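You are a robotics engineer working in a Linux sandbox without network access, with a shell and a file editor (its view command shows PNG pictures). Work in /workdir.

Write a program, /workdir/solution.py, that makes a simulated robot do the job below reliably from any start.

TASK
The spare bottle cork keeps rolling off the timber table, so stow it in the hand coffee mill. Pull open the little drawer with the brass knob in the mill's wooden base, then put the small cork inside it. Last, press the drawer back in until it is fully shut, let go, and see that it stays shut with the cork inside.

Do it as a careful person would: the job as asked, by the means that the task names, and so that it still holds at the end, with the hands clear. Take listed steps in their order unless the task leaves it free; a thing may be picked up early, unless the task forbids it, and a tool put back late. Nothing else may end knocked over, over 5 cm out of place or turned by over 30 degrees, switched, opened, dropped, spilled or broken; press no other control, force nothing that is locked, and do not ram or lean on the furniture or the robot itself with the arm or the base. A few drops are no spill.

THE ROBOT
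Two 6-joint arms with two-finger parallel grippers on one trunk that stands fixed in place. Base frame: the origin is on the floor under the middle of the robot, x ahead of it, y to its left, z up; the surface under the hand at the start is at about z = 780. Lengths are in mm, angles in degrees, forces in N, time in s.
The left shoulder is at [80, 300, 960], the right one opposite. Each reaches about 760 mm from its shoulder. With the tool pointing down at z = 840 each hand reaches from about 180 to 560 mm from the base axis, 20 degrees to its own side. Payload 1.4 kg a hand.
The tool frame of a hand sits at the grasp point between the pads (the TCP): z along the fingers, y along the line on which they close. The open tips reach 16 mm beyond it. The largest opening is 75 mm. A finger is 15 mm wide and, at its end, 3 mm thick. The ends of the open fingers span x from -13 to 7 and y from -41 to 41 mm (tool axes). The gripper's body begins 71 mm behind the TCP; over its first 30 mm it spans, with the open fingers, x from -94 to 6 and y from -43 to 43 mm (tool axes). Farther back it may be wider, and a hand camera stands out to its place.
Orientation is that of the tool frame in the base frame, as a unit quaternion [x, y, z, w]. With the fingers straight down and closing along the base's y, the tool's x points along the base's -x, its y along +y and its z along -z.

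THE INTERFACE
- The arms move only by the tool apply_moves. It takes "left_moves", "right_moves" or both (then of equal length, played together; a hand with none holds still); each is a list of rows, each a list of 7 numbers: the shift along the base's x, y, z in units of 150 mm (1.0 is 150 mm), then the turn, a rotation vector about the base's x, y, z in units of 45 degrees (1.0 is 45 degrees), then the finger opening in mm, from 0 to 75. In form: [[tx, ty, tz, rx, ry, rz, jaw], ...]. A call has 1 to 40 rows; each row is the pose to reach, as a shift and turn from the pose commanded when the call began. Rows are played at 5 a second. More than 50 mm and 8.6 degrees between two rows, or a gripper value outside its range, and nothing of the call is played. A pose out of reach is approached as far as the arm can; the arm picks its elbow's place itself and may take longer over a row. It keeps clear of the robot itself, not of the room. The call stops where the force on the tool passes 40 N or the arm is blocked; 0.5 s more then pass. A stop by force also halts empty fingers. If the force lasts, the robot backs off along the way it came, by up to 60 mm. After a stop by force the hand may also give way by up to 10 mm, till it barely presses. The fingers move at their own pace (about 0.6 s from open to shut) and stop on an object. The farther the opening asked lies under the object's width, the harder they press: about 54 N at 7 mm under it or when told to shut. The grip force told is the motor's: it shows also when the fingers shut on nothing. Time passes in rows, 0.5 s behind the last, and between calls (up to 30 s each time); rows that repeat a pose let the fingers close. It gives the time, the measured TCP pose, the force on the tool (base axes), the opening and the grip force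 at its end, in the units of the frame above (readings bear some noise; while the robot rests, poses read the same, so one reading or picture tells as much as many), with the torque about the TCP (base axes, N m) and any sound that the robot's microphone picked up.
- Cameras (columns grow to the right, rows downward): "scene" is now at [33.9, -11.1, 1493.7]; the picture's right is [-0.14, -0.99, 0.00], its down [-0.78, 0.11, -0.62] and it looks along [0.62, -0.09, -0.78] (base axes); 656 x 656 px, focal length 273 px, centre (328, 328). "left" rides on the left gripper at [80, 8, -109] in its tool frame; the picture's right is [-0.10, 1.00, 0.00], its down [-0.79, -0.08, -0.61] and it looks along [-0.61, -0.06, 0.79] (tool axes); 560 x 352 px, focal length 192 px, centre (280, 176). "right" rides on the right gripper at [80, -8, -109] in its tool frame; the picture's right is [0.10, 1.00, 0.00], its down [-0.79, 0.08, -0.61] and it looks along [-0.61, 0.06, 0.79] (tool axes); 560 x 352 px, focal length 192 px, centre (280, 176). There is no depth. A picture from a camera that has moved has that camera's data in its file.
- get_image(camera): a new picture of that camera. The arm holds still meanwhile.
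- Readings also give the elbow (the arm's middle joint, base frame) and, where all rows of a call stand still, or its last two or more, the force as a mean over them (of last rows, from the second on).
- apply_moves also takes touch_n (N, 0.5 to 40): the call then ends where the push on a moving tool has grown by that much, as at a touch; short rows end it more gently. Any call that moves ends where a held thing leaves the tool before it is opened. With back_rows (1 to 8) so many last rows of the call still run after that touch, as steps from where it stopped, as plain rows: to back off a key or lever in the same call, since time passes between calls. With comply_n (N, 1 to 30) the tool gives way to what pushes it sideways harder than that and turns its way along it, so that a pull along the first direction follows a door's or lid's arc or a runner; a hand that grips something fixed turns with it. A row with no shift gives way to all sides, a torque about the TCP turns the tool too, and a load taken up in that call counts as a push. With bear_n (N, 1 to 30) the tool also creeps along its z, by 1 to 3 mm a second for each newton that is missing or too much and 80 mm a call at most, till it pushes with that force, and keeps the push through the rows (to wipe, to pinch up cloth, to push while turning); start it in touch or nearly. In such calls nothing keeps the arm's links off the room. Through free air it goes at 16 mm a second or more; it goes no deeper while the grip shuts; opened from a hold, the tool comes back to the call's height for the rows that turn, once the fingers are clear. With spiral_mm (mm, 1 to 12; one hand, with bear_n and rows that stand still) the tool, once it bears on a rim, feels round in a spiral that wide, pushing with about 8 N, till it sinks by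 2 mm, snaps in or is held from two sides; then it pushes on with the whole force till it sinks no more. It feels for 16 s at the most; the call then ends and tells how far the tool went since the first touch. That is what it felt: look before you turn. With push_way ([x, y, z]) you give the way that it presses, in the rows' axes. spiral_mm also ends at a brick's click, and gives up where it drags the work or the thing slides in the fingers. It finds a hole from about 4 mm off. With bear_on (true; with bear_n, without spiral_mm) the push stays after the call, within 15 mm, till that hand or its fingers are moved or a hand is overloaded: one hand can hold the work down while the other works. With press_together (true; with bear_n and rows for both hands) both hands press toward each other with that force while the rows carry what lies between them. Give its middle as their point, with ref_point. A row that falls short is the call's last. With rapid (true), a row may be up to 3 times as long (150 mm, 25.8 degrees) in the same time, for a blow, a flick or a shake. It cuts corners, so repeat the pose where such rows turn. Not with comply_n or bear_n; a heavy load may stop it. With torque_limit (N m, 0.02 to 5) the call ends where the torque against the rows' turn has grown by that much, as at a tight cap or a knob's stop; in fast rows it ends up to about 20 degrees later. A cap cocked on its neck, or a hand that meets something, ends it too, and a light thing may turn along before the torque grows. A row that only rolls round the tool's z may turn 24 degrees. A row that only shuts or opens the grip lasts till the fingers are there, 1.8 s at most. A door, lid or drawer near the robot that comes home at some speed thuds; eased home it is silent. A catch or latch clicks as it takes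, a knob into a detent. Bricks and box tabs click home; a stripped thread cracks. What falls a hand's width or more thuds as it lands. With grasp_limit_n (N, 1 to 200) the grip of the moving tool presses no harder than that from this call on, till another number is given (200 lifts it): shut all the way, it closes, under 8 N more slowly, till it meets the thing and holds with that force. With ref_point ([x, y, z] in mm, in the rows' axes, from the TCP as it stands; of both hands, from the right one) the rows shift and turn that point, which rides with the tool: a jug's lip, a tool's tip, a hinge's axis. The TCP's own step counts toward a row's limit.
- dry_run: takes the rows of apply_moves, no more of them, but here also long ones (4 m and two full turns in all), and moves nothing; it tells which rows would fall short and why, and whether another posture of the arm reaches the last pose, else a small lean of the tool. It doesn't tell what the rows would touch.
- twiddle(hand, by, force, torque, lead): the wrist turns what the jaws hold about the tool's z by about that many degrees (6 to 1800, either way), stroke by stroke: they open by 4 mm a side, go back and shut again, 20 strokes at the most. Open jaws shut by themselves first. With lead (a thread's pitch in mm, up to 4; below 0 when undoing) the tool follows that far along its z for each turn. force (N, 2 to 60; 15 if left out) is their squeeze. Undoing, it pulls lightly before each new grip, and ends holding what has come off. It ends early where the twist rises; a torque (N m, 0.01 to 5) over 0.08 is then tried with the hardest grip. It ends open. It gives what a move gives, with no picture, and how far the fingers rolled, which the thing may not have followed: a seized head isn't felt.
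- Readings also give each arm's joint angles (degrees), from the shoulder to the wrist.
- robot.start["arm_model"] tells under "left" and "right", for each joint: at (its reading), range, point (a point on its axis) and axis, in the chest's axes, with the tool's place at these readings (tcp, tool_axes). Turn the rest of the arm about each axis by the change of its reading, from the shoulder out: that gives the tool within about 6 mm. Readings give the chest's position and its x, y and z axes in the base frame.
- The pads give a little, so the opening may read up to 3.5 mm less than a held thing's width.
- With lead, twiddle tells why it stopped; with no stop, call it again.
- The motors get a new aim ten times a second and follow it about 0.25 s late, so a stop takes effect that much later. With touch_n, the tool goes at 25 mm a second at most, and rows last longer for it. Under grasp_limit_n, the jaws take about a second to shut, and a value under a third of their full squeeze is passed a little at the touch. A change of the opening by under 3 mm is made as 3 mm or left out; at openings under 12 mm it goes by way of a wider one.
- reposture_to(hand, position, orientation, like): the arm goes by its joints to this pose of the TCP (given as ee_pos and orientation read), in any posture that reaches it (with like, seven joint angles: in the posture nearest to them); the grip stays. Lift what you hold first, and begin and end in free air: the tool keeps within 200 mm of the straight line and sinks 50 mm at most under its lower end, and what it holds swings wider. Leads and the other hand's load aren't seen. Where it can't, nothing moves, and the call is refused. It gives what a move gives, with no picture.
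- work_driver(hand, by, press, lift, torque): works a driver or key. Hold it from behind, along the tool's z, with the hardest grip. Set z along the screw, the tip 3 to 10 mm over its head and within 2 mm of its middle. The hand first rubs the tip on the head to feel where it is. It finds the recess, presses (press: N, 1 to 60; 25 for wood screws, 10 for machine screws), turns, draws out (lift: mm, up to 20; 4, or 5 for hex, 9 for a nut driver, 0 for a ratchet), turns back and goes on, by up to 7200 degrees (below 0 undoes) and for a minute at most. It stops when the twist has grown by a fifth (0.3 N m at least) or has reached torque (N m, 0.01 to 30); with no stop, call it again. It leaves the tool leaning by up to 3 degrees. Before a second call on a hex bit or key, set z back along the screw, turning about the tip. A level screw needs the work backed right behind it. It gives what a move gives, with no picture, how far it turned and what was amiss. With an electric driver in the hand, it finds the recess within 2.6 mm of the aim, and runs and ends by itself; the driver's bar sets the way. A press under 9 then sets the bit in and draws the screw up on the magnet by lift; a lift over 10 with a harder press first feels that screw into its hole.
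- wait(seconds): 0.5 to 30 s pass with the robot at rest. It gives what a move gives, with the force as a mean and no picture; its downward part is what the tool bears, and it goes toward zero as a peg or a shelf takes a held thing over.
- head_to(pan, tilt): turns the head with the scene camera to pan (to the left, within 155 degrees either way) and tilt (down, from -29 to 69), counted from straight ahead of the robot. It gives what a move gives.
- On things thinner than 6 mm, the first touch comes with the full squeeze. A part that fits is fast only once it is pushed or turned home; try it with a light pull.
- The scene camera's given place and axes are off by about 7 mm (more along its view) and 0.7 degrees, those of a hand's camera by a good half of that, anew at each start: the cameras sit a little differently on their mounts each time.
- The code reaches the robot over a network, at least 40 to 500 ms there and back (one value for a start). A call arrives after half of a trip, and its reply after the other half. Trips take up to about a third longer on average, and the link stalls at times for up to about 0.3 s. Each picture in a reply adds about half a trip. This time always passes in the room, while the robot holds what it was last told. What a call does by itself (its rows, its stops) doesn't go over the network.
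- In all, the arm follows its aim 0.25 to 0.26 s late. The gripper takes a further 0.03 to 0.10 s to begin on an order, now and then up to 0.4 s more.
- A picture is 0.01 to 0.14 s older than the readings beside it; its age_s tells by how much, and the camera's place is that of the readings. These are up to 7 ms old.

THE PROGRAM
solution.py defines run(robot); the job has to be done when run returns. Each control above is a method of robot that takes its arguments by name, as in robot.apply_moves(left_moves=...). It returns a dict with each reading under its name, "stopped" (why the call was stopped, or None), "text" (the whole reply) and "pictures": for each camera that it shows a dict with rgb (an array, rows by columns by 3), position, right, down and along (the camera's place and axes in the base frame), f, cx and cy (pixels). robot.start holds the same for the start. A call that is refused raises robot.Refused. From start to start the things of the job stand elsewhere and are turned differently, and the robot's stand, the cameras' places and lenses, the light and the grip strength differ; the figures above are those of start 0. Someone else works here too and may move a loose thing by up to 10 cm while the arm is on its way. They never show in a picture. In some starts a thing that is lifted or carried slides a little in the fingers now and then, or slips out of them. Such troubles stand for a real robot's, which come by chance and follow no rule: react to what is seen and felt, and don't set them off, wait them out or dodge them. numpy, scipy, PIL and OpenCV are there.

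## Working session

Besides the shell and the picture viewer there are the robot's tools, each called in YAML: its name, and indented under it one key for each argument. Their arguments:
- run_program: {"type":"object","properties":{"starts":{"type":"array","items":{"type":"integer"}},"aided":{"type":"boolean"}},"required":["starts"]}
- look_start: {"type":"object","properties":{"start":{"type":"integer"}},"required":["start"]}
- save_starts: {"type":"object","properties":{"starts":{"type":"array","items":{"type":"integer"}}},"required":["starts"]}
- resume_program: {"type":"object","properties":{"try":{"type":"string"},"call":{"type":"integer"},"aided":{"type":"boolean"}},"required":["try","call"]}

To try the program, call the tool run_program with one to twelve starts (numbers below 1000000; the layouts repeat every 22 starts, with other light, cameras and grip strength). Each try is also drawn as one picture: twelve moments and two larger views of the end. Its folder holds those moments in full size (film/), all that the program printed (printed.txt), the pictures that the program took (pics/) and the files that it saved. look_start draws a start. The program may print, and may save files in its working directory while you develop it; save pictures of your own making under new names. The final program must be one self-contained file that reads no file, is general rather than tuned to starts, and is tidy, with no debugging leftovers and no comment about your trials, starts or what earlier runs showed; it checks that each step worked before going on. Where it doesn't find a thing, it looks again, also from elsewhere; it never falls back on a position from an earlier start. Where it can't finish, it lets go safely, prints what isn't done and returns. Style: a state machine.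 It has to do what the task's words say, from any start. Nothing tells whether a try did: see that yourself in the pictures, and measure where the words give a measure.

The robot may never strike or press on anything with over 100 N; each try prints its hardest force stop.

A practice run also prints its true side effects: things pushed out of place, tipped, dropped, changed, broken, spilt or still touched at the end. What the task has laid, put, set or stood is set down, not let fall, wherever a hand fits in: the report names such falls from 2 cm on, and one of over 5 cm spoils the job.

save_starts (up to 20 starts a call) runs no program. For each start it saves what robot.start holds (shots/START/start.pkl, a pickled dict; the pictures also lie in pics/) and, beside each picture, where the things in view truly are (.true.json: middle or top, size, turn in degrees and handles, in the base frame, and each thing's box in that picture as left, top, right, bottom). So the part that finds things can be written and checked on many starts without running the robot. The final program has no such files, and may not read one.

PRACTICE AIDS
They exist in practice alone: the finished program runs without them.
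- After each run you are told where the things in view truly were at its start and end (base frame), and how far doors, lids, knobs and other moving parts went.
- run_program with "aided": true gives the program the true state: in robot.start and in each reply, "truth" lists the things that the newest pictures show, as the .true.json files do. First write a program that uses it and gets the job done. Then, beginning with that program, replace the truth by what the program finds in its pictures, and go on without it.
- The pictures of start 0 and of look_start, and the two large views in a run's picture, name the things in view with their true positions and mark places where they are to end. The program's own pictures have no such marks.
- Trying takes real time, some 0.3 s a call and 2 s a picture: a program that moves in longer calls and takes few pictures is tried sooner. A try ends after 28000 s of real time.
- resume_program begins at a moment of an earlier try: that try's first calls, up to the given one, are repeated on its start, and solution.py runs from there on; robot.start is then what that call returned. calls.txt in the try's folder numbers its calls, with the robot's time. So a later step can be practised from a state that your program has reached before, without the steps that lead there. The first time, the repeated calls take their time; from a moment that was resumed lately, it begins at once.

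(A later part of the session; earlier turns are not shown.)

```bash
cd /workdir && cat src/[a-f]_*.py | grep -v '#DEV' | head -520
```

```text
"""Stows the cork in the drawer of the hand coffee mill. Lengths are in mm, angles in degrees."""
from collections import Counter
from enum import Enum, auto
from itertools import cycle

import cv2
import numpy as np
from scipy.optimize import least_squares
from scipy.spatial.transform import Rotation

TABLE_Z = 780.0
UP = np.array([0.0, 0.0, 1.0])


class Setback(Exception):
    """A step did not work as planned."""


def unit(v):
    v = np.asarray(v, float)
    return v / np.maximum(np.linalg.norm(v, axis=-1, keepdims=True), 1e-9)


def pose(rotation, position):
    rotation, position = np.asarray(rotation, float), np.asarray(position, float)
    out = np.zeros(np.broadcast_shapes(rotation.shape[:-2], position.shape[:-1]) + (4, 4))
    out[..., :3, :3], out[..., :3, 3], out[..., 3, 3] = rotation, position, 1.0
    return out


def turn(vector_deg):
    return Rotation.from_rotvec(vector_deg, degrees=True).as_matrix()


def turn_of(rotation):
    return Rotation.from_matrix(rotation).as_rotvec(degrees=True)


def apply(frame, points):
    return np.asarray(points, float) @ frame[:3, :3].T + frame[:3, 3]


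def shifted(frame, shift):
    return pose(frame[..., :3, :3], frame[..., :3, 3] + shift)


def backed(tools, distance):
    return shifted(tools, -distance * tools[..., :3, 2])


def turns(axis, angles):
    return turn(np.outer(angles, axis))


def moved(step, pivot):
    """The rigid motions (..., 6): a shift in mm, and a turn in degrees about the pivot."""
    step = np.asarray(step, float)
    rotation = turn(step[..., 3:])
    return pose(rotation, step[..., :3] + pivot - rotation @ pivot)


def nudged(frames, step):
    """Frames shifted, and turned about their own origins, by steps of shape (..., 6)."""
    return pose(turn(step[..., 3:]) @ frames[..., :3, :3], frames[..., :3, 3] + step[..., :3])


def step_between(first, second):
    rotation = second[..., :3, :3] @ np.swapaxes(first[..., :3, :3], -1, -2)
    return np.concatenate([second[..., :3, 3] - first[..., :3, 3], turn_of(rotation)], axis=-1)


class Kinematics:
    """Closed-form kinematics of one arm: a turret, three pitch joints, a yaw and a roll."""

    UPPER, FORE, FORE_BEND, WRIST = 264.0, 252.2, 13.77, 74.0
    TCP = np.array([44.0, 0.0, 166.6])

    def __init__(self, side, start):
        model = start["arm_model"][side]
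        self.sign = 1.0 if side == "left" else -1.0
        self.limits = np.delete(np.array(model["range"]), 2, axis=0)
        self.limits[2, 0] = self.FORE_BEND + 15.0
        self.base = np.array([*model["point"][0][:2], 0.0]) + start["chest position"]

    def forward(self, joints):
        """Tool poses and the chain shoulder, elbow, wrist, hand, yaw motor for joints of shape (n, 6)."""
        q = np.radians(np.atleast_2d(joints)).T[..., None]
        heading = -self.sign * q[0]
        out = np.cos(heading) * [1, 0, 0] + np.sin(heading) * [0, 1, 0]
        across = np.cross(UP, out)

        def way(angle):
            return np.sin(angle) * out + np.cos(angle) * UP

        shoulder = self.base + 20.0 * out
        elbow = shoulder + self.UPPER * way(q[1])
        wrist = elbow + self.FORE * way(q[1] + q[2] - np.radians(self.FORE_BEND))
        pitch = q[1] + q[2] + q[3]
        hand = wrist + self.WRIST * way(pitch)
        yaw, roll = self.sign * (q[4] - np.pi / 2), -self.sign * q[5]
        z = np.cos(yaw) * way(pitch) + np.sin(yaw) * across
        x0 = way(pitch + np.pi / 2)
        x = np.cos(roll) * x0 + np.sin(roll) * np.cross(z, x0)
        axes = np.stack([x, np.cross(z, x), z], axis=-1)
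        return pose(axes, hand + axes @ self.TCP), np.stack([shoulder, elbow, wrist, hand, hand - 68.0 * x0], axis=1)

    def inverse(self, tools):
        """Joints (n, 6) for tool poses; a pose out of reach gives a stretched elbow."""
        tools = tools.reshape(-1, 4, 4)
        x, z = tools[:, :3, 0], tools[:, :3, 2]
        hand = tools[:, :3, 3] - tools[:, :3, :3] @ self.TCP - self.base
        out = unit(hand * [1, 1, 0])
        pitch = np.arctan2((z * out).sum(1), z[:, 2]) % (2 * np.pi)
        yaw = np.arcsin(np.clip((z * np.cross(UP, out)).sum(1), -1, 1))
        x0 = np.cos(pitch)[:, None] * out - np.sin(pitch)[:, None] * UP
        roll = np.arctan2((x * np.cross(z, x0)).sum(1), (x * x0).sum(1))
        ahead = (hand * out).sum(1) - 20.0 - self.WRIST * np.sin(pitch)
        above = hand[:, 2] - self.WRIST * np.cos(pitch)
        fold = (ahead ** 2 + above ** 2 - self.UPPER ** 2 - self.FORE ** 2) / (2 * self.UPPER * self.FORE)
        bend = np.arccos(np.clip(fold, -1, 1))
        lift = np.arctan2(ahead, above) - np.arctan2(self.FORE * np.sin(bend), self.UPPER + self.FORE * np.cos(bend))
        elbow = bend + np.radians(self.FORE_BEND)
        return np.degrees(np.stack([-self.sign * np.arctan2(out[:, 1], out[:, 0]), lift, elbow,
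                                    pitch - lift - elbow, np.pi / 2 + self.sign * yaw, -self.sign * roll], axis=1))

    def spare(self, joints):
        """How many degrees the joints keep from their limits."""
        return np.minimum(joints - self.limits[:, 0], self.limits[:, 1] - joints).min(-1)


class TrueKinematics(Kinematics):
    """Where an arm really is in the surveyed room, learnt from sightings by its own camera."""

    REST = np.array([0.0, 27.0, 93.0, 60.0, 90.0, 0.0])
    SAG, NOISE = np.repeat([3.0, 0.6], 3), np.repeat([1.2, 0.5], 3)

    def __init__(self, side, start):
        super().__init__(side, start)
        self.offsets, self.room = np.zeros(6), np.eye(4)
        self.postures, self.sightings, self.weights = np.zeros((0, 6)), np.zeros((0, 4, 4)), np.zeros((0, 6))

    @property
    def knows_room(self):
        return len(self.postures) > 0

    def likeness(self, joints):
        return np.exp(-0.5 * (((joints[:, None] - self.postures) / 30.0) ** 2).sum(-1))

    def forward(self, joints):
        joints = np.atleast_2d(joints)
        tools, chain = super().forward(joints + self.offsets)
        return nudged(self.room @ tools, self.likeness(joints) @ self.weights), apply(self.room, chain)

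    def inverse(self, tools):
        sag = np.zeros((1, 6))
        for _ in range(2):
            joints = super().inverse(np.linalg.inv(self.room) @ nudged(tools, -sag)) - self.offsets
            sag = self.likeness(joints) @ self.weights
        return joints

    def learn(self, joints, seen, landmark):
        """Fits joint offsets, the survey's shift and turn about the landmark, and a smooth remainder."""
        self.postures, self.sightings = np.vstack([self.postures, joints]), np.vstack([self.sightings, [seen]])
        likeness = self.likeness(self.postures)
        scatter = np.kron(likeness, np.diag(self.SAG ** 2)) + np.kron(np.eye(len(likeness)), np.diag(self.NOISE ** 2))
        whiten, plain = np.linalg.inv(np.linalg.cholesky(scatter)), super().forward

        def misfit(values):
            self.offsets, self.room = values[:6], moved([*values[6:8], 0, 0, 0, values[8]], landmark)
            return step_between(self.room @ plain(self.postures + self.offsets)[0], self.sightings).ravel()

        def cost(values):
            at_rest = step_between(*plain([self.REST, self.REST + values[:6]])[0])[:3]
            return np.concatenate([whiten @ misfit(values), values / ([3.0] * 6 + [12.0, 12.0, 1.5]), at_rest / 6.0])

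        remainder = misfit(least_squares(cost, np.zeros(9)).x)
        self.weights = np.linalg.solve(scatter, remainder).reshape(-1, 6) * self.SAG ** 2


class Block:
    """A box along the axes of its model."""

    def __init__(self, low, high):
        self.middle, self.half = np.add(high, low) / 2.0, np.subtract(high, low) / 2.0

    def distance(self, points):
        over = np.abs(points - self.middle) - self.half
        return np.linalg.norm(np.maximum(over, 0), axis=-1) + np.minimum(over.max(-1), 0)

    def outline(self, eye, spacing):
        for axis in range(3):
            count = max(int(2 * self.half[axis] / spacing), 1)
            along = np.outer((np.arange(count) + 0.5) / count * 2 - 1, np.eye(3)[axis])
            for corner in ([1, 1], [1, -1], [-1, 1], [-1, -1]):
                signs = np.insert(corner, axis, 0)
                if (signs * (eye - self.middle) > self.half).any():
                    yield self.middle + (signs + along) * self.half, np.tile(np.eye(3)[axis], (count, 1))


class Cone:
    """A cylinder or blunt cone between two points."""

    def __init__(self, foot, head, foot_radius, head_radius=None):
        self.foot, self.axis = np.array(foot, float), unit(np.subtract(head, foot))
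        self.length = np.linalg.norm(np.subtract(head, foot))
        self.radii = (foot_radius, foot_radius if head_radius is None else head_radius)
        self.flare = (self.radii[1] - self.radii[0]) / self.length

    def distance(self, points):
        height = (points - self.foot) @ self.axis
        spoke = np.linalg.norm(points - self.foot - height[..., None] * self.axis, axis=-1)
        side = spoke - self.radii[0] - self.flare * np.clip(height, 0, self.length)
        side = side / np.hypot(1, self.flare)
        end = np.maximum(-height, height - self.length)
        return np.hypot(np.maximum(side, 0), np.maximum(end, 0)) + np.minimum(np.maximum(side, end), 0)

    def outline(self, eye, spacing):
        height = (eye - self.foot) @ self.axis
        spoke = eye - self.foot - height * self.axis
        near, beside = unit(spoke), np.cross(self.axis, unit(spoke))
        horizon = (self.radii[0] + self.flare * height) / max(np.linalg.norm(spoke), 1e-6)
        for radius, level, faced in zip(self.radii, (0, self.length), (height < 0, height > self.length)):
            angle = np.linspace(0, 2 * np.pi, max(int(2 * np.pi * radius / spacing), 20), endpoint=False)
            angle = angle[faced | (np.cos(angle) > horizon), None]
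            yield (self.foot + level * self.axis + radius * (np.cos(angle) * near + np.sin(angle) * beside),
                   np.cos(angle) * beside - np.sin(angle) * near)
        count = max(int(self.length / spacing), 1)
        level = (np.arange(count)[:, None] + 0.5) / count * self.length
        for sign in (1, -1) if abs(horizon) < 1 else ():
            out = horizon * near + sign * np.sqrt(1 - horizon ** 2) * beside
            yield (self.foot + level * self.axis + (self.radii[0] + self.flare * level) * out,
                   np.tile(unit(self.axis + self.flare * out), (count, 1)))


class Thing:
    """Solids that stand together at one pose."""

    def __init__(self, solids, frame=np.eye(4)):
        self.solids, self.frame = solids, frame

    def distance(self, points):
        local = apply(np.linalg.inv(self.frame), points)
        return np.min([solid.distance(local) for solid in self.solids], axis=0)

    def hides(self, points, eye):
        """Whether the thing stands between each point and the eye."""
        way, left = unit(eye - points), np.linalg.norm(eye - points, axis=-1)
        gone, hidden = np.full(len(points), 1.0), np.zeros(len(points), bool)
        for _ in range(24):
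            free = self.distance(points + np.minimum(gone, left)[:, None] * way)
            hidden |= free < -0.3
            gone += np.maximum(free, 1.0 + 0.15 * gone)
        return hidden

    def outline(self, eye, spacing):
        """Points and tangents of the edges and contours that show from the eye."""
        local = apply(np.linalg.inv(self.frame), eye)
        points, tangents = map(np.vstack, zip(*(part for s in self.solids for part in s.outline(local, spacing))))
        points, tangents = apply(self.frame, points), tangents @ self.frame[:3, :3].T
        shown = ~self.hides(points, eye)
        return points[shown], tangents[shown]


KNOB, FRONT = np.array([91.0, 0.0, 48.0]), np.array([200.0, 0.0, 0.0])
FLOOR = 18.0
TRAVEL, OPEN, SHUT = 85.0, 76.0, 1.6
KNOB_PAD, CORK_PAD = np.array([-5.0, 0.0, 2.0]), np.array([-5.0, 0.0, 5.0])
FINGER_TIPS = np.array([[-13.0, 0.0, 16.0], [7.0, 0.0, 16.0]])
KNOB_JAW, CORK_JAW, LET_GO = 50.0, 55.0, 9.0
TRAY = np.dstack(np.meshgrid(np.arange(62, 132, 1.5), np.arange(-40, 41, 1.5), FLOOR + 15))


def drawer_solids(out):
    solids = [Block([62.5 + out, -57, 12], [70 + out, 57, 85]),
              Cone([70 + out, 0, 48], [86 + out, 0, 48], 6), Cone([86 + out, 0, 48], [95.5 + out, 0, 48], 11.8)]
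    if out > 5:
        solids += [Block([out - 42, y - 2, 14], [out + 57.5, y + 2, 63.5]) for y in (-44.5, 44.5)]
        solids.append(Block([out + 53.5, -45.5, 15], [out + 57.5, 45.5, 63.5]))
    return solids


MILL = [Block([-75, -84, 0], [76, 84, 8]), Block([-60, -60, 8], [60, 60, 89]),
        Cone([0, 0, 89], [0, 0, 165], 40.3), Cone([0, 0, 165], [0, 0, 223.5], 26, 56.5),
        Cone([42, 0, 116], [50, 0, 116], 16.3), Block([50, -4, 100], [69, 4, 132])]
CONTROLS = [Block([-14, 40, 116], [14, 120, 214]), Block([46, -9, 96], [74, 9, 137])]
JUG = [Cone([0, 0, 0], [0, 0, 170], 50), Block([50, -8, 30], [100, 8, 155])]
MUG = [Cone([0, 0, 0], [0, 0, 80], 39), Block([39, -6, 15], [75, 6, 70])]
JUG_HANDLE = [[60, 0, 148], [75, 0, 147], [90, 0, 135], [93, 0, 110], [93, 0, 85], [90, 0, 60]]
MUG_HANDLE = [[55, 0, 66], [66, 0, 60], [70, 0, 48], [67, 0, 35]]
PLATE = [Cone([0, 0, 0], [0, 0, 19], 70, 100), Cone([0, 0, 19], [0, 0, 44], 80, 62)]
STAND = [Block([-80, -425, 700], [160, 425, 893])]
CORK = [Cone([0, 0, -15], [0, 0, 15], 10.8, 8.5)]
CORK_RADIUS, CORK_TAPER = np.mean(CORK[0].radii), -CORK[0].flare


def hand_balls(gap, tips=True, held=None):
    """Balls (x, y, z, radius) in the tool frame that fill the hand at a finger opening."""
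    balls = [(80, 0, -109, 22), (88, 0, -120, 24)]
    balls += [(x, 0, -128, 10) for x in (0, 20, 40, 60)]
    balls += [(-44, 0, z, 34) for z in (-115, -140, -167)]
    balls += [(x, y, -86, 19) for x in (-77, -44, -11) for y in (-28, 0, 28)]
    for side in (1, -1):
        for z, radius, xs in ((13, 3, (-9, -3, 4)), (2, 4, (-14, -5, 3)), (-12, 5, (-24, -11, 1)),
                              (-28, 7, (-38, -20, -3)), (-45, 10, (-58, -32, -7)), (-64, 13, (-80, -45, -10))):
            balls += [(x, side * (gap / 2 + radius), z, radius) for x in xs if tips or z < -20]
    if held is not None:
        balls += [(*apply(held, [0, 0, z]), 13) for z in (-6, 6)]
    return np.array(balls, float)


def arm_balls(kinematics, joints, hand):
    """Centres (n, m, 3) and radii (m) of balls that fill the arm at each set of joints."""
    tools, chain = kinematics.forward(joints)
    centres = [hand[:, :3] @ tools[:, :3, :3].transpose(0, 2, 1) + tools[:, None, :3, 3]]
    radii = [hand[:, 3]]
    for link, count, radius in ((0, 6, 45), (1, 7, 45), (2, 2, 42), (3, 2, 37)):
        share = np.linspace(0, 1, count + 1)[1:, None]
        centres.append(chain[:, None, link] * (1 - share) + chain[:, None, link + 1] * share)
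        radii.append(np.full(count, radius))
    return np.concatenate(centres, axis=1), np.concatenate(radii)


def room_left(things, shoulder, centres, radii):
    """The least gap of an arm's balls to the things and the table, and of its hand's to its own turret's axis."""
    own = np.where(radii < 40, np.linalg.norm((centres - shoulder)[..., :2], axis=-1) - 40, np.inf)
    free = np.min([own, centres[..., 2] - TABLE_Z] + [thing.distance(centres) for thing in things], axis=0)
    return (free - radii).min(-1)


class Scene:
    """What is known of the room. The mill's x axis points the way its drawer opens."""

    def __init__(self):
        self.mill, self.out, self.cork, self.clutter = None, 0.0, None, []

    @property
    def axis(self):
        return self.mill[:3, 0]

    @property
    def front(self):
        return apply(self.mill, FRONT)

    def whole_mill(self, out=None):
        return Thing(MILL + drawer_solids(self.out if out is None else out), self.mill)

    def things(self, out=None, cork=True):
        things = [Thing(STAND), *self.clutter]
        if self.mill is not None:
            things += [self.whole_mill(out), Thing(CONTROLS, self.mill)]
        if cork and self.cork is not None:
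            things.append(Thing(CORK, self.cork))
        return things


def sample(image, pixels):
    """Bilinear lookup at pixels of shape (..., 2); zero outside the image."""
    flat = np.asarray(pixels, np.float32).reshape(-1, 2)
    grid = np.resize(flat, (len(flat) // 1024 + 1, 1024, 2))
    values = cv2.remap(image, grid, None, cv2.INTER_LINEAR).reshape(-1, *image.shape[2:])
    return values[:len(flat)].reshape(np.shape(pixels)[:-1] + image.shape[2:])


def grain_of(slopes):
    """The direction of the edges at each pixel, as a doubled angle, and their power."""
    xx, yy, xy = ((slopes[a] * slopes[b]).sum(-1) for a, b in ((0, 0), (1, 1), (0, 1)))
    return cv2.merge([xx - yy, 2 * xy]), xx + yy


def votes(grain, pixels, normals, blur=0.0):
    """How well the grain at each pixel of an outline runs along it, from -1 to 1."""
    grain = sample(cv2.GaussianBlur(grain, (0, 0), blur) if blur else grain, pixels)
    nx, ny = normals[..., 0], normals[..., 1]
    return grain[..., 0] * (nx * nx - ny * ny) + grain[..., 1] * 2 * nx * ny


class Picture:
    """One camera picture with its lens, its pose and its colour gradients."""

    def __init__(self, data):
        self.rgb, self.f = data["rgb"], data["f"]
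        self.centre = np.array([data["cx"], data["cy"]]) - 0.5
        axes = np.stack([data["right"], data["down"], data["along"]], axis=1)
        self.frame = pose(Rotation.from_matrix(axes).as_matrix(), data["position"])
        self.free = np.ones(self.rgb.shape[:2], np.float32)
        red, green, blue = cv2.split(np.log(cv2.GaussianBlur(self.rgb.astype(np.float32), (0, 0), 0.6) + 20))
        tints = [cv2.GaussianBlur(tint, (0, 0), 0.6) for tint in (red - green, green - blue)]
        self.tones = cv2.merge([(red + green + blue) / 3, *tints])
        self.slopes = [cv2.Scharr(self.tones, -1, dx, 1 - dx) / 32 for dx in (1, 0)]
        grain, power = grain_of(self.slopes)
        self.grain = grain / (power + 0.035 ** 2)[..., None]

    @property
    def eye(self):
        return self.frame[:3, 3]

    def project(self, points):
        local = (points - self.eye) @ self.frame[:3, :3]
        return self.centre + self.f * local[..., :2] / np.maximum(local[..., 2:], 1.0)

    def rays(self, pixels):
        flat = (np.asarray(pixels, float) - self.centre) / self.f
        return unit(np.concatenate([flat, np.ones_like(flat[..., :1])], axis=-1) @ self.frame[:3, :3].T)

    def at_height(self, pixels, z):
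        rays = self.rays(pixels)
        return self.eye + rays * (z - self.eye[2]) / np.minimum(rays[..., 2:], -1e-3)

    def trace(self, points, tangents):
        """Pixels and picture normals of outline points."""
        pixels = self.project(points)
        return pixels, unit(self.project(points + 0.5 * tangents) - pixels)[..., ::-1] * [1, -1]

    def agreement(self, points, tangents, blur=0.0):
        """How well the picture's edges follow outlines of shape (..., n, 3), from -1 to 1."""
        pixels, normals = self.trace(points, tangents)
        total = votes(self.grain * self.free[..., None], pixels, normals, blur).sum(-1)
        return total / np.maximum(sample(self.free, pixels).sum(-1), 0.5 * pixels.shape[-2])

    def edge_offsets(self, pixels, normals, reach):
        """Distance along each normal to the likeliest edge, and the trust in it."""
        steps = np.arange(-reach - 1, reach + 1.01, 0.5)
        probes = pixels[:, None] + steps[:, None] * normals[:, None]
        across = sum(sample(self.slopes[i], probes) * normals[:, None, i, None] for i in (0, 1))
        along = sum(sample(self.slopes[i], probes) * normals[:, None, 1 - i, None] * (2 * i - 1) for i in (0, 1))
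        strength = np.linalg.norm(across, axis=-1) - 0.7 * np.linalg.norm(along, axis=-1)
        strength = cv2.GaussianBlur(np.maximum(strength, 0), (5, 1), 0.8)
        before, here, after = strength[:, :-2], strength[:, 1:-1], strength[:, 2:]
        trust = np.where((here > before) & (here >= after), here ** 2 / (here ** 2 + 0.03 ** 2), 0)
        best = np.argmax(trust * np.exp(-0.5 * (steps[1:-1] / (0.7 * reach)) ** 2), axis=1)
        pick = np.arange(len(best)), best
        vertex = 0.25 * (after - before)[pick] / np.maximum((2 * here - before - after)[pick], 1e-6)
        return steps[best + 1] + np.clip(vertex, -0.5, 0.5), trust[pick] * (sample(self.free, pixels) > 0.99)


def settle(picture, points, tangents, pivot, step, spread, reaches=(4, 3, 2, 2, 1.5, 1.5)):
    """Refines a motion of an outline onto the picture's edges; spread is the prior of each of its six parts."""
    step, spread = np.array(step, float), np.asarray(spread, float)
    for reach in reaches:
        motions = moved(step + np.vstack([np.zeros(6), 0.01 * np.eye(6)]), pivot)
        pixels, normals = picture.trace(apply(motions[0], points), tangents @ motions[0, :3, :3].T)
        offsets, trust = picture.edge_offsets(pixels, normals, reach)
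        slope = np.stack([((picture.project(apply(m, points)) - pixels) * normals).sum(1) / 0.01
                          for m in motions[1:]], axis=1)
        change = np.zeros(6)
        for _ in range(4):
            weight = trust / (1 + ((offsets - slope @ change) / (0.35 * reach)) ** 2) ** 2
            change = np.linalg.solve(slope.T * weight @ slope + np.diag(spread ** -2.0),
                                     slope.T @ (weight * offsets) - step / spread ** 2)
        step += change
    motion = moved(step, pivot)
    return step, picture.agreement(apply(motion, points), tangents @ motion[:3, :3].T)


def search(picture, points, tangents, pivot, steps, blur):
    """The agreement of an outline under each of many motions."""
    scores = []
    for motions in np.array_split(moved(steps, pivot), len(steps) * len(points) // 400000 + 1):
        rotations = motions[:, :3, :3].transpose(0, 2, 1)
        scores.append(picture.agreement(points @ rotations + motions[:, None, :3, 3], tangents @ rotations, blur))
    return np.concatenate(scores)


def grid(*axes):
    return np.stack(np.meshgrid(*axes, indexing="ij"), axis=-1).reshape(-1, len(axes)).astype(float)


def peaks(places, scores, apart, count):
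    """Indices of the best scores whose places lie apart from each other."""
    scores, found = np.array(scores, float), []
    while len(found) < count and np.isfinite(scores).any():
        found.append(int(np.argmax(scores)))
        scores[np.linalg.norm(places - places[found[-1]], axis=1) < apart] = -np.inf
    return found


FINGER_EDGES = {-1: [[-45.8, -1.7, -33.7], [-8.8, -0.1, 12.6], [6.6, -0.9, 18.7],
                     [6.3, -6.8, -12.8], [6.0, -22.7, -50.2], [6.1, -23.0, -70.4]],
                1: [[-60.8, 3.2, -45.1], [-8.9, 0.6, 15.1], [5.9, 1.4, 19.2],
                    [6.0, 7.0, -12.5], [5.4, 24.9, -53.7], [5.2, 25.5, -63.1]]}
PALM = [[5, y, z] for y in (-44, 44) for z in (-71, -110)]


def finger_corners(side, gap):
    """The contour of each finger as its camera sees it, in the tool frame."""
    mirror = [1, 1 if side == "right" else -1, 1]
    return [(np.array(corners) + [0, sign * gap / 2, 0]) * mirror for sign, corners in FINGER_EDGES.items()]


def find_mount(picture, side, gap):
    """The camera's pose in the tool frame, from where the fingers show; the picture is posed in that frame."""
    edges = [(a, b, count) for corners in finger_corners(side, gap)
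             for a, b, count in zip(corners, corners[1:], (30, 4, 20, 20, 10))]
    points = np.vstack([a + (b - a) * (np.arange(count)[:, None] + 0.5) / count for a, b, count in edges])
    tangents = np.vstack([np.tile(unit(b - a), (count, 1)) for a, b, count in edges])
    steps = grid(*[np.arange(-12, 12.1, 1.5)] * 3, [0], [0], [0])
    scores = search(picture, points, tangents, picture.eye, steps, 1.0)
    step, score = max((settle(picture, points, tangents, picture.eye, steps[i], [3.5] * 3 + [0.3] * 3)
                       for i in peaks(steps, scores, 3, 4)), key=lambda fit: fit[1])
    return np.linalg.inv(moved(step, picture.eye)) @ picture.frame, score


def mask_hand(picture, side, gap):
    """Marks the pixels that the hand covers; the picture is posed in the tool frame."""
    mirror = [1, 1 if side == "right" else -1, 1]
    rack = np.array([[6, y - gap / 2, z] for y in (-23, 34) for z in (-64, -90)]) * mirror
    covered = np.zeros(picture.free.shape, np.uint8)
    fingers = [np.vstack([corners, corners[-1] - [85, 0, 0], corners[0] - [30, 0, 30]])
               for corners in finger_corners(side, gap)]
    for part in (*fingers, rack, np.array(PALM)):
        cv2.fillConvexPoly(covered, cv2.convexHull(picture.project(part).round().astype(np.int32)), 1)
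    picture.free = 1 - cv2.dilate(covered, np.ones((5, 5))).astype(np.float32)


def seen_outline(picture, thing, pitch):
    """The thing's outline with about one point every `pitch` pixels."""
    points, tangents = thing.outline(picture.eye, 1.5)
    length = np.linalg.norm(picture.project(points + 1.5 * tangents) - picture.project(points), axis=1)
    keep = np.diff(np.floor(np.cumsum(np.minimum(length, pitch)) / pitch), prepend=0) > 0
    return points[keep], tangents[keep]
```

```bash
cd /workdir && cat src/[a-f]_*.py | grep -v '#DEV' | sed -n '521,900p'; cat src/h_plan.py | grep -v '#DEV'
```

```text
def register(picture, thing, doubt, rng):
    """Corrects the picture's pose by the thing's edges. `doubt` is the pose's error in mm and degrees."""
    pivot, spread = picture.eye.copy(), np.repeat(doubt, 3)
    points, tangents = seen_outline(picture, thing, 2.0)
    target = apply(thing.frame, [50, 0, 70])
    shapes = rng.normal(0, 0.8, (40, 6)) * spread
    shapes[0] = 0
    drift = np.array([apply(motion, target) for motion in moved(shapes, pivot)])
    shapes[:, 3:] += np.degrees(np.cross(unit(drift - pivot), unit(target - pivot)))
    across = np.linalg.svd((target - pivot)[None])[2][1:]
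    span = 2.3 * np.hypot(doubt[1], np.degrees(doubt[0] / np.linalg.norm(target - pivot)))
    aims = grid(*[np.arange(-span, span, 0.8)] * 2)
    aims = aims[np.linalg.norm(aims, axis=1) < span] @ across
    steps = (shapes[:, None] + np.hstack([0 * aims, aims])).reshape(-1, 6)
    few = slice(None, None, max(len(points) // 130, 1))
    scores = search(picture, points[few], tangents[few], pivot, steps, 1.5)
    scores -= 0.002 * ((steps / spread) ** 2).sum(1)

    def rated(step, reaches):
        step, score = settle(picture, points, tangents, pivot, step, spread, reaches)
        return score - 0.002 * ((step / spread) ** 2).sum(), tuple(step)

    best = max(rated(steps[i], (5, 4, 3, 2, 1.5)) for i in peaks(steps / spread, scores, 0.7, 16))
    for _ in range(12):
        nudge = moved(rng.normal(0, 1, 6) * [1, 1, 1, 2, 2, 2], target) @ moved(best[1], pivot)
        nudge[:3, 3] += unit(target - pivot) * rng.normal(0, 4)
        best = max(best, rated([*(apply(nudge, pivot) - pivot), *turn_of(nudge[:3, :3])], (4, 3, 2, 1.5, 1.5)))
    picture.frame = np.linalg.inv(moved(best[1], pivot)) @ picture.frame
    outline = seen_outline(picture, thing, 1.0)
    step, score = settle(picture, *outline, picture.eye, np.zeros(6), spread / 2, (2, 1.5, 1.5))
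    picture.frame = np.linalg.inv(moved(step, picture.eye)) @ picture.frame
    return score


def measure_drawer(picture, mill):
    """How far out the drawer's front shows in a registered picture, and how well it shows there."""
    fits = []
    for out in np.arange(0, TRAVEL + 4, 8):
        points, tangents = seen_outline(picture, Thing(MILL + drawer_solids(out), mill), 1.5)
        front = Thing(drawer_solids(out)[:3], mill).distance(points) < 0.5
        shifts = np.arange(-4, 4, 0.25)
        if front.any():
            scores = picture.agreement(points[front] + np.outer(shifts, mill[:3, 0])[:, None], tangents[front], 0.6)
            fits.extend(zip(out + shifts, scores))
    return max(fits, key=lambda fit: fit[1], default=(0.0, 0.0))


def novelty(plan, earlier):
    """How much the most changed patch of a cork's size differs between two plans of the tray."""
    plan = plan - np.median(plan - earlier, axis=(0, 1))
    near = np.ones((5, 5))
    change = np.maximum(np.maximum(plan - cv2.dilate(earlier, near), cv2.erode(earlier, near) - plan), 0)
    return cv2.blur(np.linalg.norm(change, axis=-1), (11, 11), borderType=cv2.BORDER_CONSTANT).max()


def ring(radius, height, first=-180.0, last=160.0, count=18):
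    angles = np.radians(np.linspace(first, last, count))
    return np.stack([radius * np.cos(angles), radius * np.sin(angles), np.full(count, height)], axis=1)


def placed(frames, points, shift=1.0):
    """The points (m, 3) of a model at each of its frames (n, 4, 4); directions take a shift of 0."""
    return points @ frames[:, :3, :3].transpose(0, 2, 1) + shift * frames[:, None, :3, 3]


def facing(picture, places):
    """Upright frames at the places with their x toward the camera."""
    x = unit((picture.eye - places) * [1, 1, 0])
    return pose(np.stack([x, np.cross(UP, x), np.broadcast_to(UP, x.shape)], axis=-1), places)


def turned_round(place, step):
    return pose(turn(np.outer(np.arange(0, 360, step), UP)), place)


def ramp(value, low, high):
    return np.clip((value - low) / (high - low), 0, 1)


def wood_tone(picture):
    """The tone of the lit table top: the brighter of the brownish pixels in the picture's middle."""
    rows, columns = picture.free.shape
    tones = picture.tones[rows // 4:3 * rows // 4, columns // 4:3 * columns // 4].reshape(-1, 3)
    unlike = np.linalg.norm(tones[:, 1:] - [0.18, 0.27], axis=1)
    tones = tones[unlike <= max(0.18, np.quantile(unlike, 0.1))]
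    return np.median(tones[tones[:, 0] >= np.quantile(tones[:, 0], 0.4)], axis=0)


def cover(image, picture, thing, value):
    """Paints the pixels of a thing."""
    for solid in thing.solids:
        points, _ = Thing([solid], thing.frame).outline(picture.eye, 4.0)
        points = points[(points - picture.eye) @ picture.frame[:3, 2] > 10]
        if len(points):
            cv2.fillConvexPoly(image, cv2.convexHull(picture.project(points).round().astype(np.int32)), value)


class Overview:
    """Finds the mill and the crockery among the places within reach in a picture of the head camera."""

    def __init__(self, picture, places):
        self.picture = picture
        self.frames = facing(picture, places[sample(np.ones_like(picture.free), picture.project(places)) > 0])
        self.wood = wood = wood_tone(picture)
        light, red, yellow = cv2.split(picture.tones - wood)
        self.red = ramp(red, 0.15, 0.35) * ramp(yellow, 0.1, 0.0) * ramp(light, -0.4, -0.7)
        self.green = ramp(red, -0.1, -0.3) * ramp(yellow, -0.15, 0.0)
        self.golden = ramp(yellow + red, 0.05, 0.25) * ramp(yellow - 0.5 * red, -0.05, 0.02)
        self.grey = ramp(red + yellow, -0.12, -0.25) * (1 - self.green)
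        self.white = self.grey * ramp(light, -1.0, -0.6)

    def colour(self, shade, frames, marks):
        pixels = self.picture.project(placed(frames, np.array(marks, float)))
        free = sample(self.picture.free, pixels)
        return (sample(shade, pixels) * free).sum(1) / np.maximum(free.sum(1), 0.5 * len(marks))

    def round_things(self, solids, shade, marks, apart, count):
        """The likeliest places of a round thing, with their scores."""
        colour = self.colour(shade, self.frames, marks)
        frames, colour = self.frames[colour >= 0.4 * colour.max()], colour[colour >= 0.4 * colour.max()]
        points, tangents = Thing(solids).outline(np.array([500.0, 0.0, 700.0]), 8.0)
        scores = colour * self.picture.agreement(placed(frames, points), placed(frames, tangents, 0), 1.0)
        found = []
        for i in peaks(frames[:, :3, 3], scores, apart, count):
            score, frame = self.fitted(solids, frames[i], 0.01)
            found.append((score * colour[i], frame))
        return sorted(found, key=lambda item: -item[0])

    def fitted(self, solids, frame, twist):
        outline = Thing(solids, frame).outline(self.picture.eye, 3.0)
        step, score = settle(self.picture, *outline, frame[:3, 3], np.zeros(6),
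                             [8, 8, 0.01, 0.01, 0.01, twist], (2.5, 2, 1.5, 1.5))
        return score, moved(step, frame[:3, 3]) @ frame

    def mill(self):
        solids, fits = MILL + drawer_solids(0), []
        for score, centre in self.round_things(MILL[2:4], self.red, ring(40, 125, -50, 50, 7), 60, 2):
            frames = turned_round(centre[:3, 3], 7.5)
            edges = [self.picture.agreement(*Thing(solids, f).outline(self.picture.eye, 8.0), 1.0) for f in frames]
            for i in peaks(frames[:, :3, 0], edges, 0.8, 4):
                edge, frame = self.fitted(solids, frames[i], 5.0)
                marks = (self.colour(self.golden, frame[None], KNOB + ring(4, 0, count=6))
                         + self.colour(self.grey, frame[None], [54, 0, 120] + ring(5, 0, count=6)))[0]
                fits.append((edge + 0.1 * marks + score, frame))
        score, frame = max(fits, key=lambda fit: fit[0])
        return frame if score > 0.75 else None

    def claim(self, thing):
        """Keeps the pixels of a known thing from counting for another."""
        for shade in (self.golden, self.green, self.white):
            cover(shade, self.picture, thing, 0)
        return thing

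    def with_handle(self, frame, shade, marks):
        frames = turned_round(frame[:3, 3], 4.0)
        scores = self.colour(cv2.GaussianBlur(shade, (0, 0), 0.7), frames, marks)
        return scores.max(), frames[scores.argmax()]

    def crockery(self, known):
        for thing in known:
            self.claim(thing)
        plates = self.round_things(PLATE[:1], self.white, ring(90, 17), 150, 2)
        things = [self.claim(Thing(PLATE, frame)) for score, frame in plates if score > 0.5]
        for score, frame in self.round_things(JUG[:1], self.golden, ring(32, 85), 90, 3):
            handle, frame = self.with_handle(frame, self.green, JUG_HANDLE)
            if score + 0.5 * handle > 0.5:
                things.append(self.claim(Thing(JUG, frame)))
        for score, frame in self.round_things(MUG[:1], self.white, ring(24, 80), 70, 6):
            tones = self.picture.tones - self.wood
            side, rim = (self.picture.project(apply(frame, marks)) for marks in (ring(37, 45, -50, 50), ring(30, 80)))
            only_rim_shows = sample(self.picture.free, rim).mean() - sample(self.picture.free, side).mean()
            flank = np.median(sample(tones, side), axis=0)
            score *= ramp(np.linalg.norm(flank), 0.2, 0.4)
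            enamel = ramp(tones[..., 1:] @ np.float32(unit(flank[1:])), 0.05, 0.3)
            cover(enamel, self.picture, Thing([Cone([0, 0, -5], [0, 0, 80], 45)], frame), 0.1)
            frame = self.with_handle(frame, enamel, MUG_HANDLE)[1]
            if score > 0.42 - 0.2 * ramp(only_rim_shows, 0.4, 0.7):
                things.append(Thing(MUG, frame))
        return things


def without_seams(image, width):
    """The image without its bright lines and specks that are thinner than the width."""
    disc = cv2.getStructuringElement(cv2.MORPH_ELLIPSE, (int(width / 2) * 2 + 1,) * 2)
    return cv2.morphologyEx(image, cv2.MORPH_OPEN, disc)


def spots(image, length):
    """How far the image rises in spots that are shorter than the length whichever way."""
    half, ground = int(length / 2), []
    for x, y, _ in ring(half, 0, 0, 168.75, 16).round().astype(int).tolist():
        stroke = cv2.line(np.zeros((2 * half + 1,) * 2, np.uint8), (half - x, half - y), (half + x, half + y), 1)
        ground.append(cv2.morphologyEx(image, cv2.MORPH_OPEN, stroke))
    return image - np.max(ground, axis=0)


def cork_height(axes):
    """The height of the cork's middle where it rests on the table."""
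    return TABLE_Z + 9.2 + 5.8 * np.abs(axes[..., 2])


class CorkSearch:
    """What the searches for the cork share: it stands or lies, and is browner than lit or shaded timber."""

    AXES = np.vstack([UP, unit(ring(1, -CORK_TAPER, 0, 157.5, 8))])
    FLANK = np.vstack([ring(CORK_RADIUS - CORK_TAPER * z, z, -50, 50, 5) for z in np.linspace(-11, 11, 7)])

    def __init__(self, picture, known, near):
        self.picture, self.near = picture, near
        self.size = 20 * picture.f / np.linalg.norm(near - picture.eye)
        self.bare = picture.free.copy()
        for thing in known:
            cover(self.bare, picture, thing, 0)
        self.light, red, yellow = cv2.split(picture.tones - wood_tone(picture))
        self.brown = ramp(np.hypot(red - 0.07, yellow - 0.03), 0.32, 0.2)
        self.warmth = red + 0.6 * yellow - 0.25 * self.light

    def frames(self, places, axes):
        """Poses of the cork, turned about its axis to face the camera."""
        y = unit(np.cross(axes, self.picture.eye - places))
        return pose(np.stack([np.cross(y, axes), y, np.broadcast_to(axes, y.shape)], axis=-1), places)

    def resting(self, places, axis):
        return self.frames(places + (cork_height(axis) - TABLE_Z) * UP, axis)

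    def spread_over(self, radius, pitch):
        """Places on the table within a radius, `pitch` pixels apart, where a cork would show."""
        picture, span = self.picture, np.arange(-radius, radius, 3.0)
        places = grid(span, span, [0])
        places = places[np.linalg.norm(places, axis=1) < radius] + [*self.near[:2], TABLE_Z]
        foot, middle, top = (picture.project(places + height * UP) for height in (0, 12, 20))
        shown = (sample(self.bare, foot) + sample(self.bare, top) > 0.5) & (sample(picture.free, middle) > 0.5)
        if not shown.any():
            raise Setback("the place of the cork is out of view")
        return places[shown][np.unique((middle[shown] // pitch) @ [1, 4096], return_index=True)[1]]

    def outline(self, frames, count=12):
        """Pixels and normals of both sides, the far rim and both halves of the near rim, so many on each."""
        spoke, _, height = np.einsum("ni,nij->jn", self.picture.eye - frames[:, :3, 3], frames[:, :3, :3])[..., None]
        horizon = np.arccos(np.clip((CORK_RADIUS - CORK_TAPER * height) / spoke, -0.9, 0.9))
        run, stay = np.linspace(-1, 1, count + 1), np.ones(count + 1)
        angle = horizon * np.hstack([stay, -stay, run, -run, run]) + np.pi * np.kron([0, 0, 0, 1, 0], run + 1)
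        z = 15 * np.sign(height) * np.hstack([run, run, -stay, stay, stay])
        radius = CORK_RADIUS - CORK_TAPER * z
        corners = self.picture.project(placed(frames, np.dstack([radius * np.cos(angle), radius * np.sin(angle), z])))
        corners = corners.reshape(-1, 5, count + 1, 2)
        first, second = (part.reshape(len(frames), -1, 2) for part in (corners[:, :, :-1], corners[:, :, 1:]))
        return (first + second) / 2, unit(second - first)[..., ::-1] * [1, -1]


class CloseSearch(CorkSearch):
    """Finds the cork in a hand's picture: a closed outline, however faint, round a warm flank."""

    def __init__(self, picture, known, near):
        super().__init__(picture, known, near)
        grain, power = grain_of([slope * np.float32([1, 1.5, 1]) for slope in picture.slopes])
        self.grain = grain * (picture.free / (cv2.dilate(power, np.ones((3, 3))) + 0.012 ** 2))[..., None]

    def fit(self, frames, blur, count=12):
        hover = (frames[:, 2, 3] - cork_height(frames[:, :3, 2])) / 50
        return votes(self.grain, *self.outline(frames, count), blur).mean(1) - hover ** 2

    def candidates(self, radius, rng):
        places = self.spread_over(radius, self.size / 9)
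        frames = np.vstack([self.resting(places, axis) for axis in self.AXES])
        scores = self.fit(frames, self.size / 16, 5)
        best = np.argsort(-scores)[:4000]
        frames = frames[best][peaks(np.hstack([frames[best, :3, 3], 9 * frames[best, :3, 2]]), scores[best], 9, 100)]
        places, axes = np.tile(frames[:, :3, 3], (2, 1)), frames[:, :3, 2]
        axes = np.vstack([axes, axes * np.where(axes[:, 2:] > 0.5, -1, [-1, -1, 1])])
        for spread in (1, 0.8, 0.6, 0.4, 0.3, 0.2):
            places, axes = np.repeat(places, 24, axis=0), np.repeat(axes, 24, axis=0)
            steps = rng.normal(0, spread, (len(places), 5))
            steps[::24] = 0
            places = places + 1.3 * steps[:, :3] + 0.05 * steps[:, 3:4] * (places - self.picture.eye)
            axes = np.einsum("nij,nj->ni", turns(UP, 10 * steps[:, 4]), axes)
            scores = self.fit(self.frames(places, axes), max(0.4, spread * self.size / 22)).reshape(-1, 24)
            best = np.argsort(-scores.max(1))[:len(scores) - len(scores) // 7]
            places, axes = (values[24 * best + scores.argmax(1)[best]] for values in (places, axes))
        return self.frames(places, axes)

    def odds(self, frames):
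        """The log odds that the cork is at each pose."""
        picture, outline = self.picture, self.outline(frames)
        faint, flank = votes(self.grain, *outline), picture.project(placed(frames, self.FLANK))
        tones = sample(picture.tones, flank).reshape(-1, 7, 5, 3)
        weakest_parts = np.sort(faint.reshape(-1, 5, 12).mean(2))[:, :2]
        weakest_contour = np.sort(faint[:, :48].reshape(-1, 8, 6).mean(2))[:, :3]
        length = np.linalg.norm(np.diff(outline[0], axis=1), axis=-1).clip(0, 6).sum(1, keepdims=True)
        mottling, tint_change = np.tanh(tones[..., 0].std(1) / 0.08), np.tanh(tones[..., 1:].mean(2).std(1) / 0.03)
        traits = ((12.0, weakest_parts), (13.6, weakest_contour), (8.8, votes(picture.grain, *outline)),
                  (3.9, np.log(length)), (4.6, np.tanh(sample(self.warmth, flank) / 0.15)), (4.6, mottling),
                  (-3.3, tint_change), (2.3, sample(self.bare, flank)), (1.2, frames[:, 2:3, 2] > 0.5))
        return sum(weight * trait.mean(1) for weight, trait in traits) - 34


def backing(frames, earlier_frames, earlier_odds):
    """What an earlier picture says of each pose, from 0 if it agrees down to -7."""
    now, then = (np.hstack([f[:, :3, 3], 10 * (f[:, :3, 2:3] * f[:, None, :3, 2]).reshape(-1, 9)])
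                 for f in (frames, earlier_frames))
    apart = np.linalg.norm(now[:, None] - then, axis=-1)
    return np.maximum((earlier_odds - earlier_odds.max() - (apart / 8) ** 2).max(1), -7)


class FarSearch(CorkSearch):
    """Lists where the cork may be in a head picture: a compact warm spot, on lit timber dark with its shadow."""

    AROUND = np.array([[0, y, z] for y in (-18, 18) for z in (-12, -4, 4, 12)]
                      + [[x, y, z] for x, z in ((-8, 22), (16, -21)) for y in (-7, 7)], float)

    def __init__(self, picture, known, near):
        super().__init__(picture, known, near)
        seam, patch = 3.5 + 0.15 * self.size, np.ones((7, 7))
        self.broad_warmth = without_seams(self.warmth, seam)
        timber = np.where(self.bare > 0, ramp(self.light, -0.55, -0.3) * self.brown, np.float32(0.6))
        lit = ramp(cv2.GaussianBlur(timber, (0, 0), 1.5 * self.size), 0.4, 0.75)
        dark = ramp(spots(without_seams(-self.light, seam), 5 * self.size), 0.1, 0.55) * lit
        warm = ramp(spots(self.broad_warmth, 3.5 * self.size), 0.02, 0.12) * self.brown
        self.shadow = cv2.dilate(dark * self.bare, patch)
        self.compact = 0.3 + 0.7 * np.maximum(self.shadow, cv2.dilate(warm * self.bare, patch))

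    def colour(self, frames):
        flank, around = (self.picture.project(placed(frames, marks)) for marks in (self.FLANK, self.AROUND))
        ground = np.sort(sample(self.broad_warmth, around), axis=1)[:, -4:].mean(1, keepdims=True)
        warmer = np.tanh((sample(self.warmth, flank) - ground) / 0.15) * sample(self.brown, flank)
        shown = sample(self.picture.free, flank)
        return (warmer * shown).sum(1) / np.maximum(shown.sum(1), 18)

    def find(self, radius):
        """Poses that lie apart from each other and their scores, best first."""
        picture, places = self.picture, self.spread_over(radius, 1.0)
        blob = cv2.GaussianBlur(self.warmth, (0, 0), self.size / 4) - cv2.GaussianBlur(self.warmth, (0, 0), self.size)
        promise = ramp(blob, -0.05, 0.3) * self.brown * self.compact + 0.25 * self.shadow
        places = places[np.argsort(-sample(promise, picture.project(places + 13 * UP)))[:1500]]
        frames = np.vstack([self.resting(places, axis) for axis in self.AXES])
        pixels = picture.project(frames[:, :3, 3])
        scores = votes(picture.grain, *self.outline(frames, 8)).mean(1) * np.where(frames[:, 2, 2] > 0.5, 1, 0.8)
        scores *= ramp(self.colour(frames), -0.35, 1.0) * sample(self.compact, pixels)
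        scores += 0.25 * sample(self.shadow, pixels)
        best = peaks(frames[:, :3, 3], scores, 35, 30)
        return frames[best], scores[best]


class Planner:
    """Chooses poses and routes for one arm by how much room they leave it."""

    DOWN = np.diag([-1.0, 1.0, -1.0])

    def __init__(self, arm, scene):
        self.arm, self.model, self.scene, self.rng = arm, arm.model, scene, np.random.default_rng(1)

    def tilted(self, around, lean, roll):
        """Tool axes that point down but for a roll, a lean about y and a swing around x."""
        return turns([1, 0, 0], around) @ turns([0, 1, 0], lean) @ self.DOWN @ turns(UP, roll)

    def optimise(self, rate, *ranges):
        """The merit and tool pose of the best choice within the ranges."""
        low, high = np.array(ranges, float).T
        choices = self.rng.uniform(low, high, (3000, len(low)))
        for spread in np.geomspace(0.1, 0.015, len(low) + 2):
            best = choices[np.argsort(-rate(*choices.T)[0])[:10]]
            others = np.repeat(best, 25, axis=0) + self.rng.normal(0, spread, (250, len(low))) * (high - low)
            choices = np.vstack([best, np.clip(others, low, high)])
        merits, tools = rate(*choices.T)
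        return merits.max(), tools[merits.argmax()]

    def ease(self, stations, hand, enough):
        """The least clearance of each candidate over stations of (tool poses, things), lessened near joint limits."""
        joints = [self.model.inverse(tools) for tools, _ in stations]
        spare = np.min([self.model.spare(q) for q in joints], axis=0)
        room = np.where(spare > 0, np.inf, -200.0)
        for q, (_, things) in zip(joints, stations):
            left = room > -20
            if left.any():
                centres, radii = arm_balls(self.model, q[left], hand)
                room[left] = np.minimum(room[left], room_left(things, self.model.base, centres, radii))
        return np.minimum(room, enough) + 0.1 * (room - enough) + 0.4 * np.minimum(spare - 12, 0)

    def knob_grasp(self):
        """A pinch across the knob that serves all along the drawer's travel, as the pose with the drawer shut."""
        scene = self.scene

        def rate(around, lean, skew, side):
            axes = self.tilted(around, lean, skew + 180 * (side > 0))
            tools = scene.mill @ pose(axes, KNOB - axes @ KNOB_PAD)
            stations = [(backed(shifted(tools, out * scene.axis), back), scene.things(out, cork=False))
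                        for out in (0, TRAVEL) for back in (0, 40)]
            return self.ease(stations, hand_balls(KNOB_JAW, tips=False), 20) - 0.2 * np.abs(skew), tools

        return self.optimise(rate, (-80, 80), (0, 45), (-15, 15), (-1, 1))

    def pinch_poses(self, places, heading, pitch, clearance):
        """Level pinches of what stands at the places, with the finger tips a clearance above them."""
        axes = turns(UP, heading) @ turns([0, 1, 0], pitch - 90) @ self.DOWN
        height = clearance - ((FINGER_TIPS - CORK_PAD) @ axes[:, 2].T).min(0)
        return pose(axes, places + np.outer(height, UP) - axes @ CORK_PAD)

    def pinch_ease(self, tools, things):
        stations = [(backed(tools, back), things) for back in (0, 30, 60)] + [(shifted(tools, 35 * UP), things)]
        tips = placed(tools, hand_balls(CORK_JAW)[:, :3])
        beside = np.min([thing.distance(tips[:, hand_balls(CORK_JAW)[:, 2] > -20]) for thing in things], axis=(0, 2))
        ease = self.ease(stations, hand_balls(CORK_JAW, tips=False), 25)
        return ease + 2 * np.minimum(ease, 0) + np.minimum(beside - 25, 0)

    def cork_grasp(self, out):
        """A pinch of the cork with the drawer so far out; a lying cork is taken across, or else by its ends."""
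        cork, things = self.scene.cork, self.scene.things(out, cork=False)
        lying = abs(cork[2, 2]) < 0.5
        foot = cork[:3, 3] - (10 if lying else 15) * UP

        def rate(heading, pitch):
            tools = self.pinch_poses(foot, heading, pitch, 3 if lying else 6)
            askew = np.degrees(np.arcsin(np.minimum(np.abs(tools[:, :3, 1] @ cork[:3, 2]), 1)))
            awkward = 0.15 * np.abs(pitch - 60) + 0.4 * np.minimum(askew, 100 - askew)
            return self.pinch_ease(tools, things) - awkward, tools

        return self.optimise(rate, (-180, 180), (42, 110))

    def set_down(self, taker, spots):
        """Where among the spots to stand the cork so that the other planner's arm can take it with the drawer open."""
        choices = grid(np.arange(len(spots)), np.arange(-180, 180, 20), [52, 62, 75])
        pinches = taker.pinch_poses(spots[choices[:, 0].astype(int)], choices[:, 1], choices[:, 2], 6)
        handy = taker.pinch_ease(pinches, self.scene.things(TRAVEL, cork=False)).reshape(len(spots), -1).max(1)
        taken, things = self.arm.taken, self.scene.things(cork=False)
        origin = apply(taken, CORK_PAD)

        def rate(x, y, twist):
            index = np.linalg.norm(spots[:, :2] - np.stack([x, y], axis=1)[:, None], axis=-1).argmin(1)
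            shift = (spots[index] - origin) * [1, 1, 0]
            tools = moved(np.hstack([shift, np.outer(twist, UP)]), origin) @ taken
            ease = np.minimum(self.pinch_ease(tools, things), handy[index])
            return ease - 0.02 * np.linalg.norm(shift, axis=1), tools

        return self.optimise(rate, *zip(spots.min(0)[:2], spots.max(0)[:2]), (-120, 120))

    def stowing(self):
        """A pose that has the held cork just over the floor of the open drawer, and the pose to come from."""
        scene, held, jaw = self.scene, self.arm.held, self.arm.gap + LET_GO
        ends = np.vstack([FINGER_TIPS + [0, y, 0] for y in (-0.5 * jaw - 3, 0.5 * jaw + 3)])
        rims = apply(held, np.vstack([ring(10.8, -15), ring(8.5, 15)]))
        hand, things = hand_balls(jaw, held=held), scene.things(cork=False)

        def rate(around, lean, roll, x, y, *drift):
            axes = self.tilted(around, lean, roll)
            tips, cork = (-((points - held[:3, 3]) @ axes[:, 2].T).min(0) for points in (ends, rims))
            height = np.maximum(tips + 3, cork + 1)
            inside = pose(axes, np.stack([x, y, FLOOR + height], axis=1) - axes @ held[:3, 3])
            way_out = np.stack([*drift, 0 * x], axis=1) - 90 * axes[..., 2]
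            stations = [(scene.mill @ shifted(inside, share * way_out), things) for share in (0, 0.2, 0.4, 0.7, 1)]
            room = np.minimum(self.ease(stations[:-1], hand, 20), self.ease(stations[-1:], hand, 30) - 10)
            return room - 0.5 * (height - cork), np.stack([stations[0][0], stations[-1][0]], axis=1)

        return self.optimise(rate, (-50, 50), (-10, 30), (-180, 180), (85, scene.out + 38), (-22, 22),
                             (0, 40), (-30, 30))

    def vantage(self, near, swing, marks, margin):
        """A pose with the marks in view and a margin off everything, its camera close to that of `near`."""
        things, hand, shows = self.scene.things(), self.arm.balls(), self.arm.sight(marks)

        def rate(*step):
            step = np.stack(step, axis=1)
            cameras = nudged(near @ self.arm.mount, step)
            tools = cameras @ np.linalg.inv(self.arm.mount)
            sight_line = marks[0] + unit(cameras[:, None, :3, 3] - marks[0]) * np.arange(24, 130, 8)[:, None]
            hidden = np.maximum(8 - np.min([thing.distance(sight_line) for thing in things], axis=(0, 2)), 0)
            detour = np.linalg.norm(step / np.repeat([12.0, swing / 4], 3), axis=1)
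            cramped = margin - self.ease([(tools, things)], hand, margin)
            return 70 * (shows(tools) - 1) - cramped - hidden - detour, tools

        merit, tool = self.optimise(rate, *[(-110, 110)] * 3, *[(-swing, swing)] * 3)
        if merit < -55:
            raise Setback(f"the {self.arm.side} hand has no place to look from")
        return tool

    def route(self, goal, margin):
        """A joint path with two bends that keeps the arm a margin off everything where it can."""
        start, things, hand = self.arm.joints, self.scene.things(), self.arm.balls()

        def rate(bends):
            knots = np.array([[start, *pair, goal] for pair in bends])
            share = np.linspace(0, 1, 11)[1:, None]
            path = (knots[:, :-1, None] * (1 - share) + knots[:, 1:, None] * share).reshape(len(bends), -1, 6)
            path = np.concatenate([knots[:, :1], path], axis=1)
            centres, radii = arm_balls(self.model, path.reshape(-1, 6), hand)
            room = room_left(things, self.model.base, centres, radii).reshape(len(bends), -1)
            travel = np.linalg.norm(np.diff(centres.reshape(*path.shape[:2], -1, 3), axis=1), axis=-1).max(-1)
            lack = np.maximum(margin - np.minimum(room[:, 1:], room[:, :-1]) + travel / 4, 0)
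            return (travel * (1 + (5 * lack / margin) ** 3)).sum(1), room

        best = np.linspace(start, goal, 4)[1:3]
        cost, room = (value[0] for value in rate(best[None]))
        needed = min(0.6 * margin, room[0] - 3, room[-1] - 3)
        for spreads in ((20, 12, 8, 5, 3), (30, 20, 12, 8, 5, 3, 2), (40, 20, 10, 5, 2, 1)):
            for spread in spreads if room.min() < margin else ():
                bends = best + self.rng.normal(0, spread, (50, 2, 6)) * np.repeat([0.25, 1.0], 25)[:, None, None]
                bends[:15, :, 1] -= self.rng.uniform(0, 2 * spread, (15, 2))
                bends = np.clip(bends, *(self.model.limits + [3, -3]).T)
                costs, rooms = rate(bends)
                if costs.min() < cost:
                    best, cost, room = (value[costs.argmin()] for value in (bends, costs, rooms))
            if room.min() >= needed:
                return [*best, goal]
        raise Setback(f"the {self.arm.side} arm has no clear way")

    def travel(self, tool, margin=30.0):
        self.arm.follow(self.route(self.model.inverse(tool)[0], margin))
```

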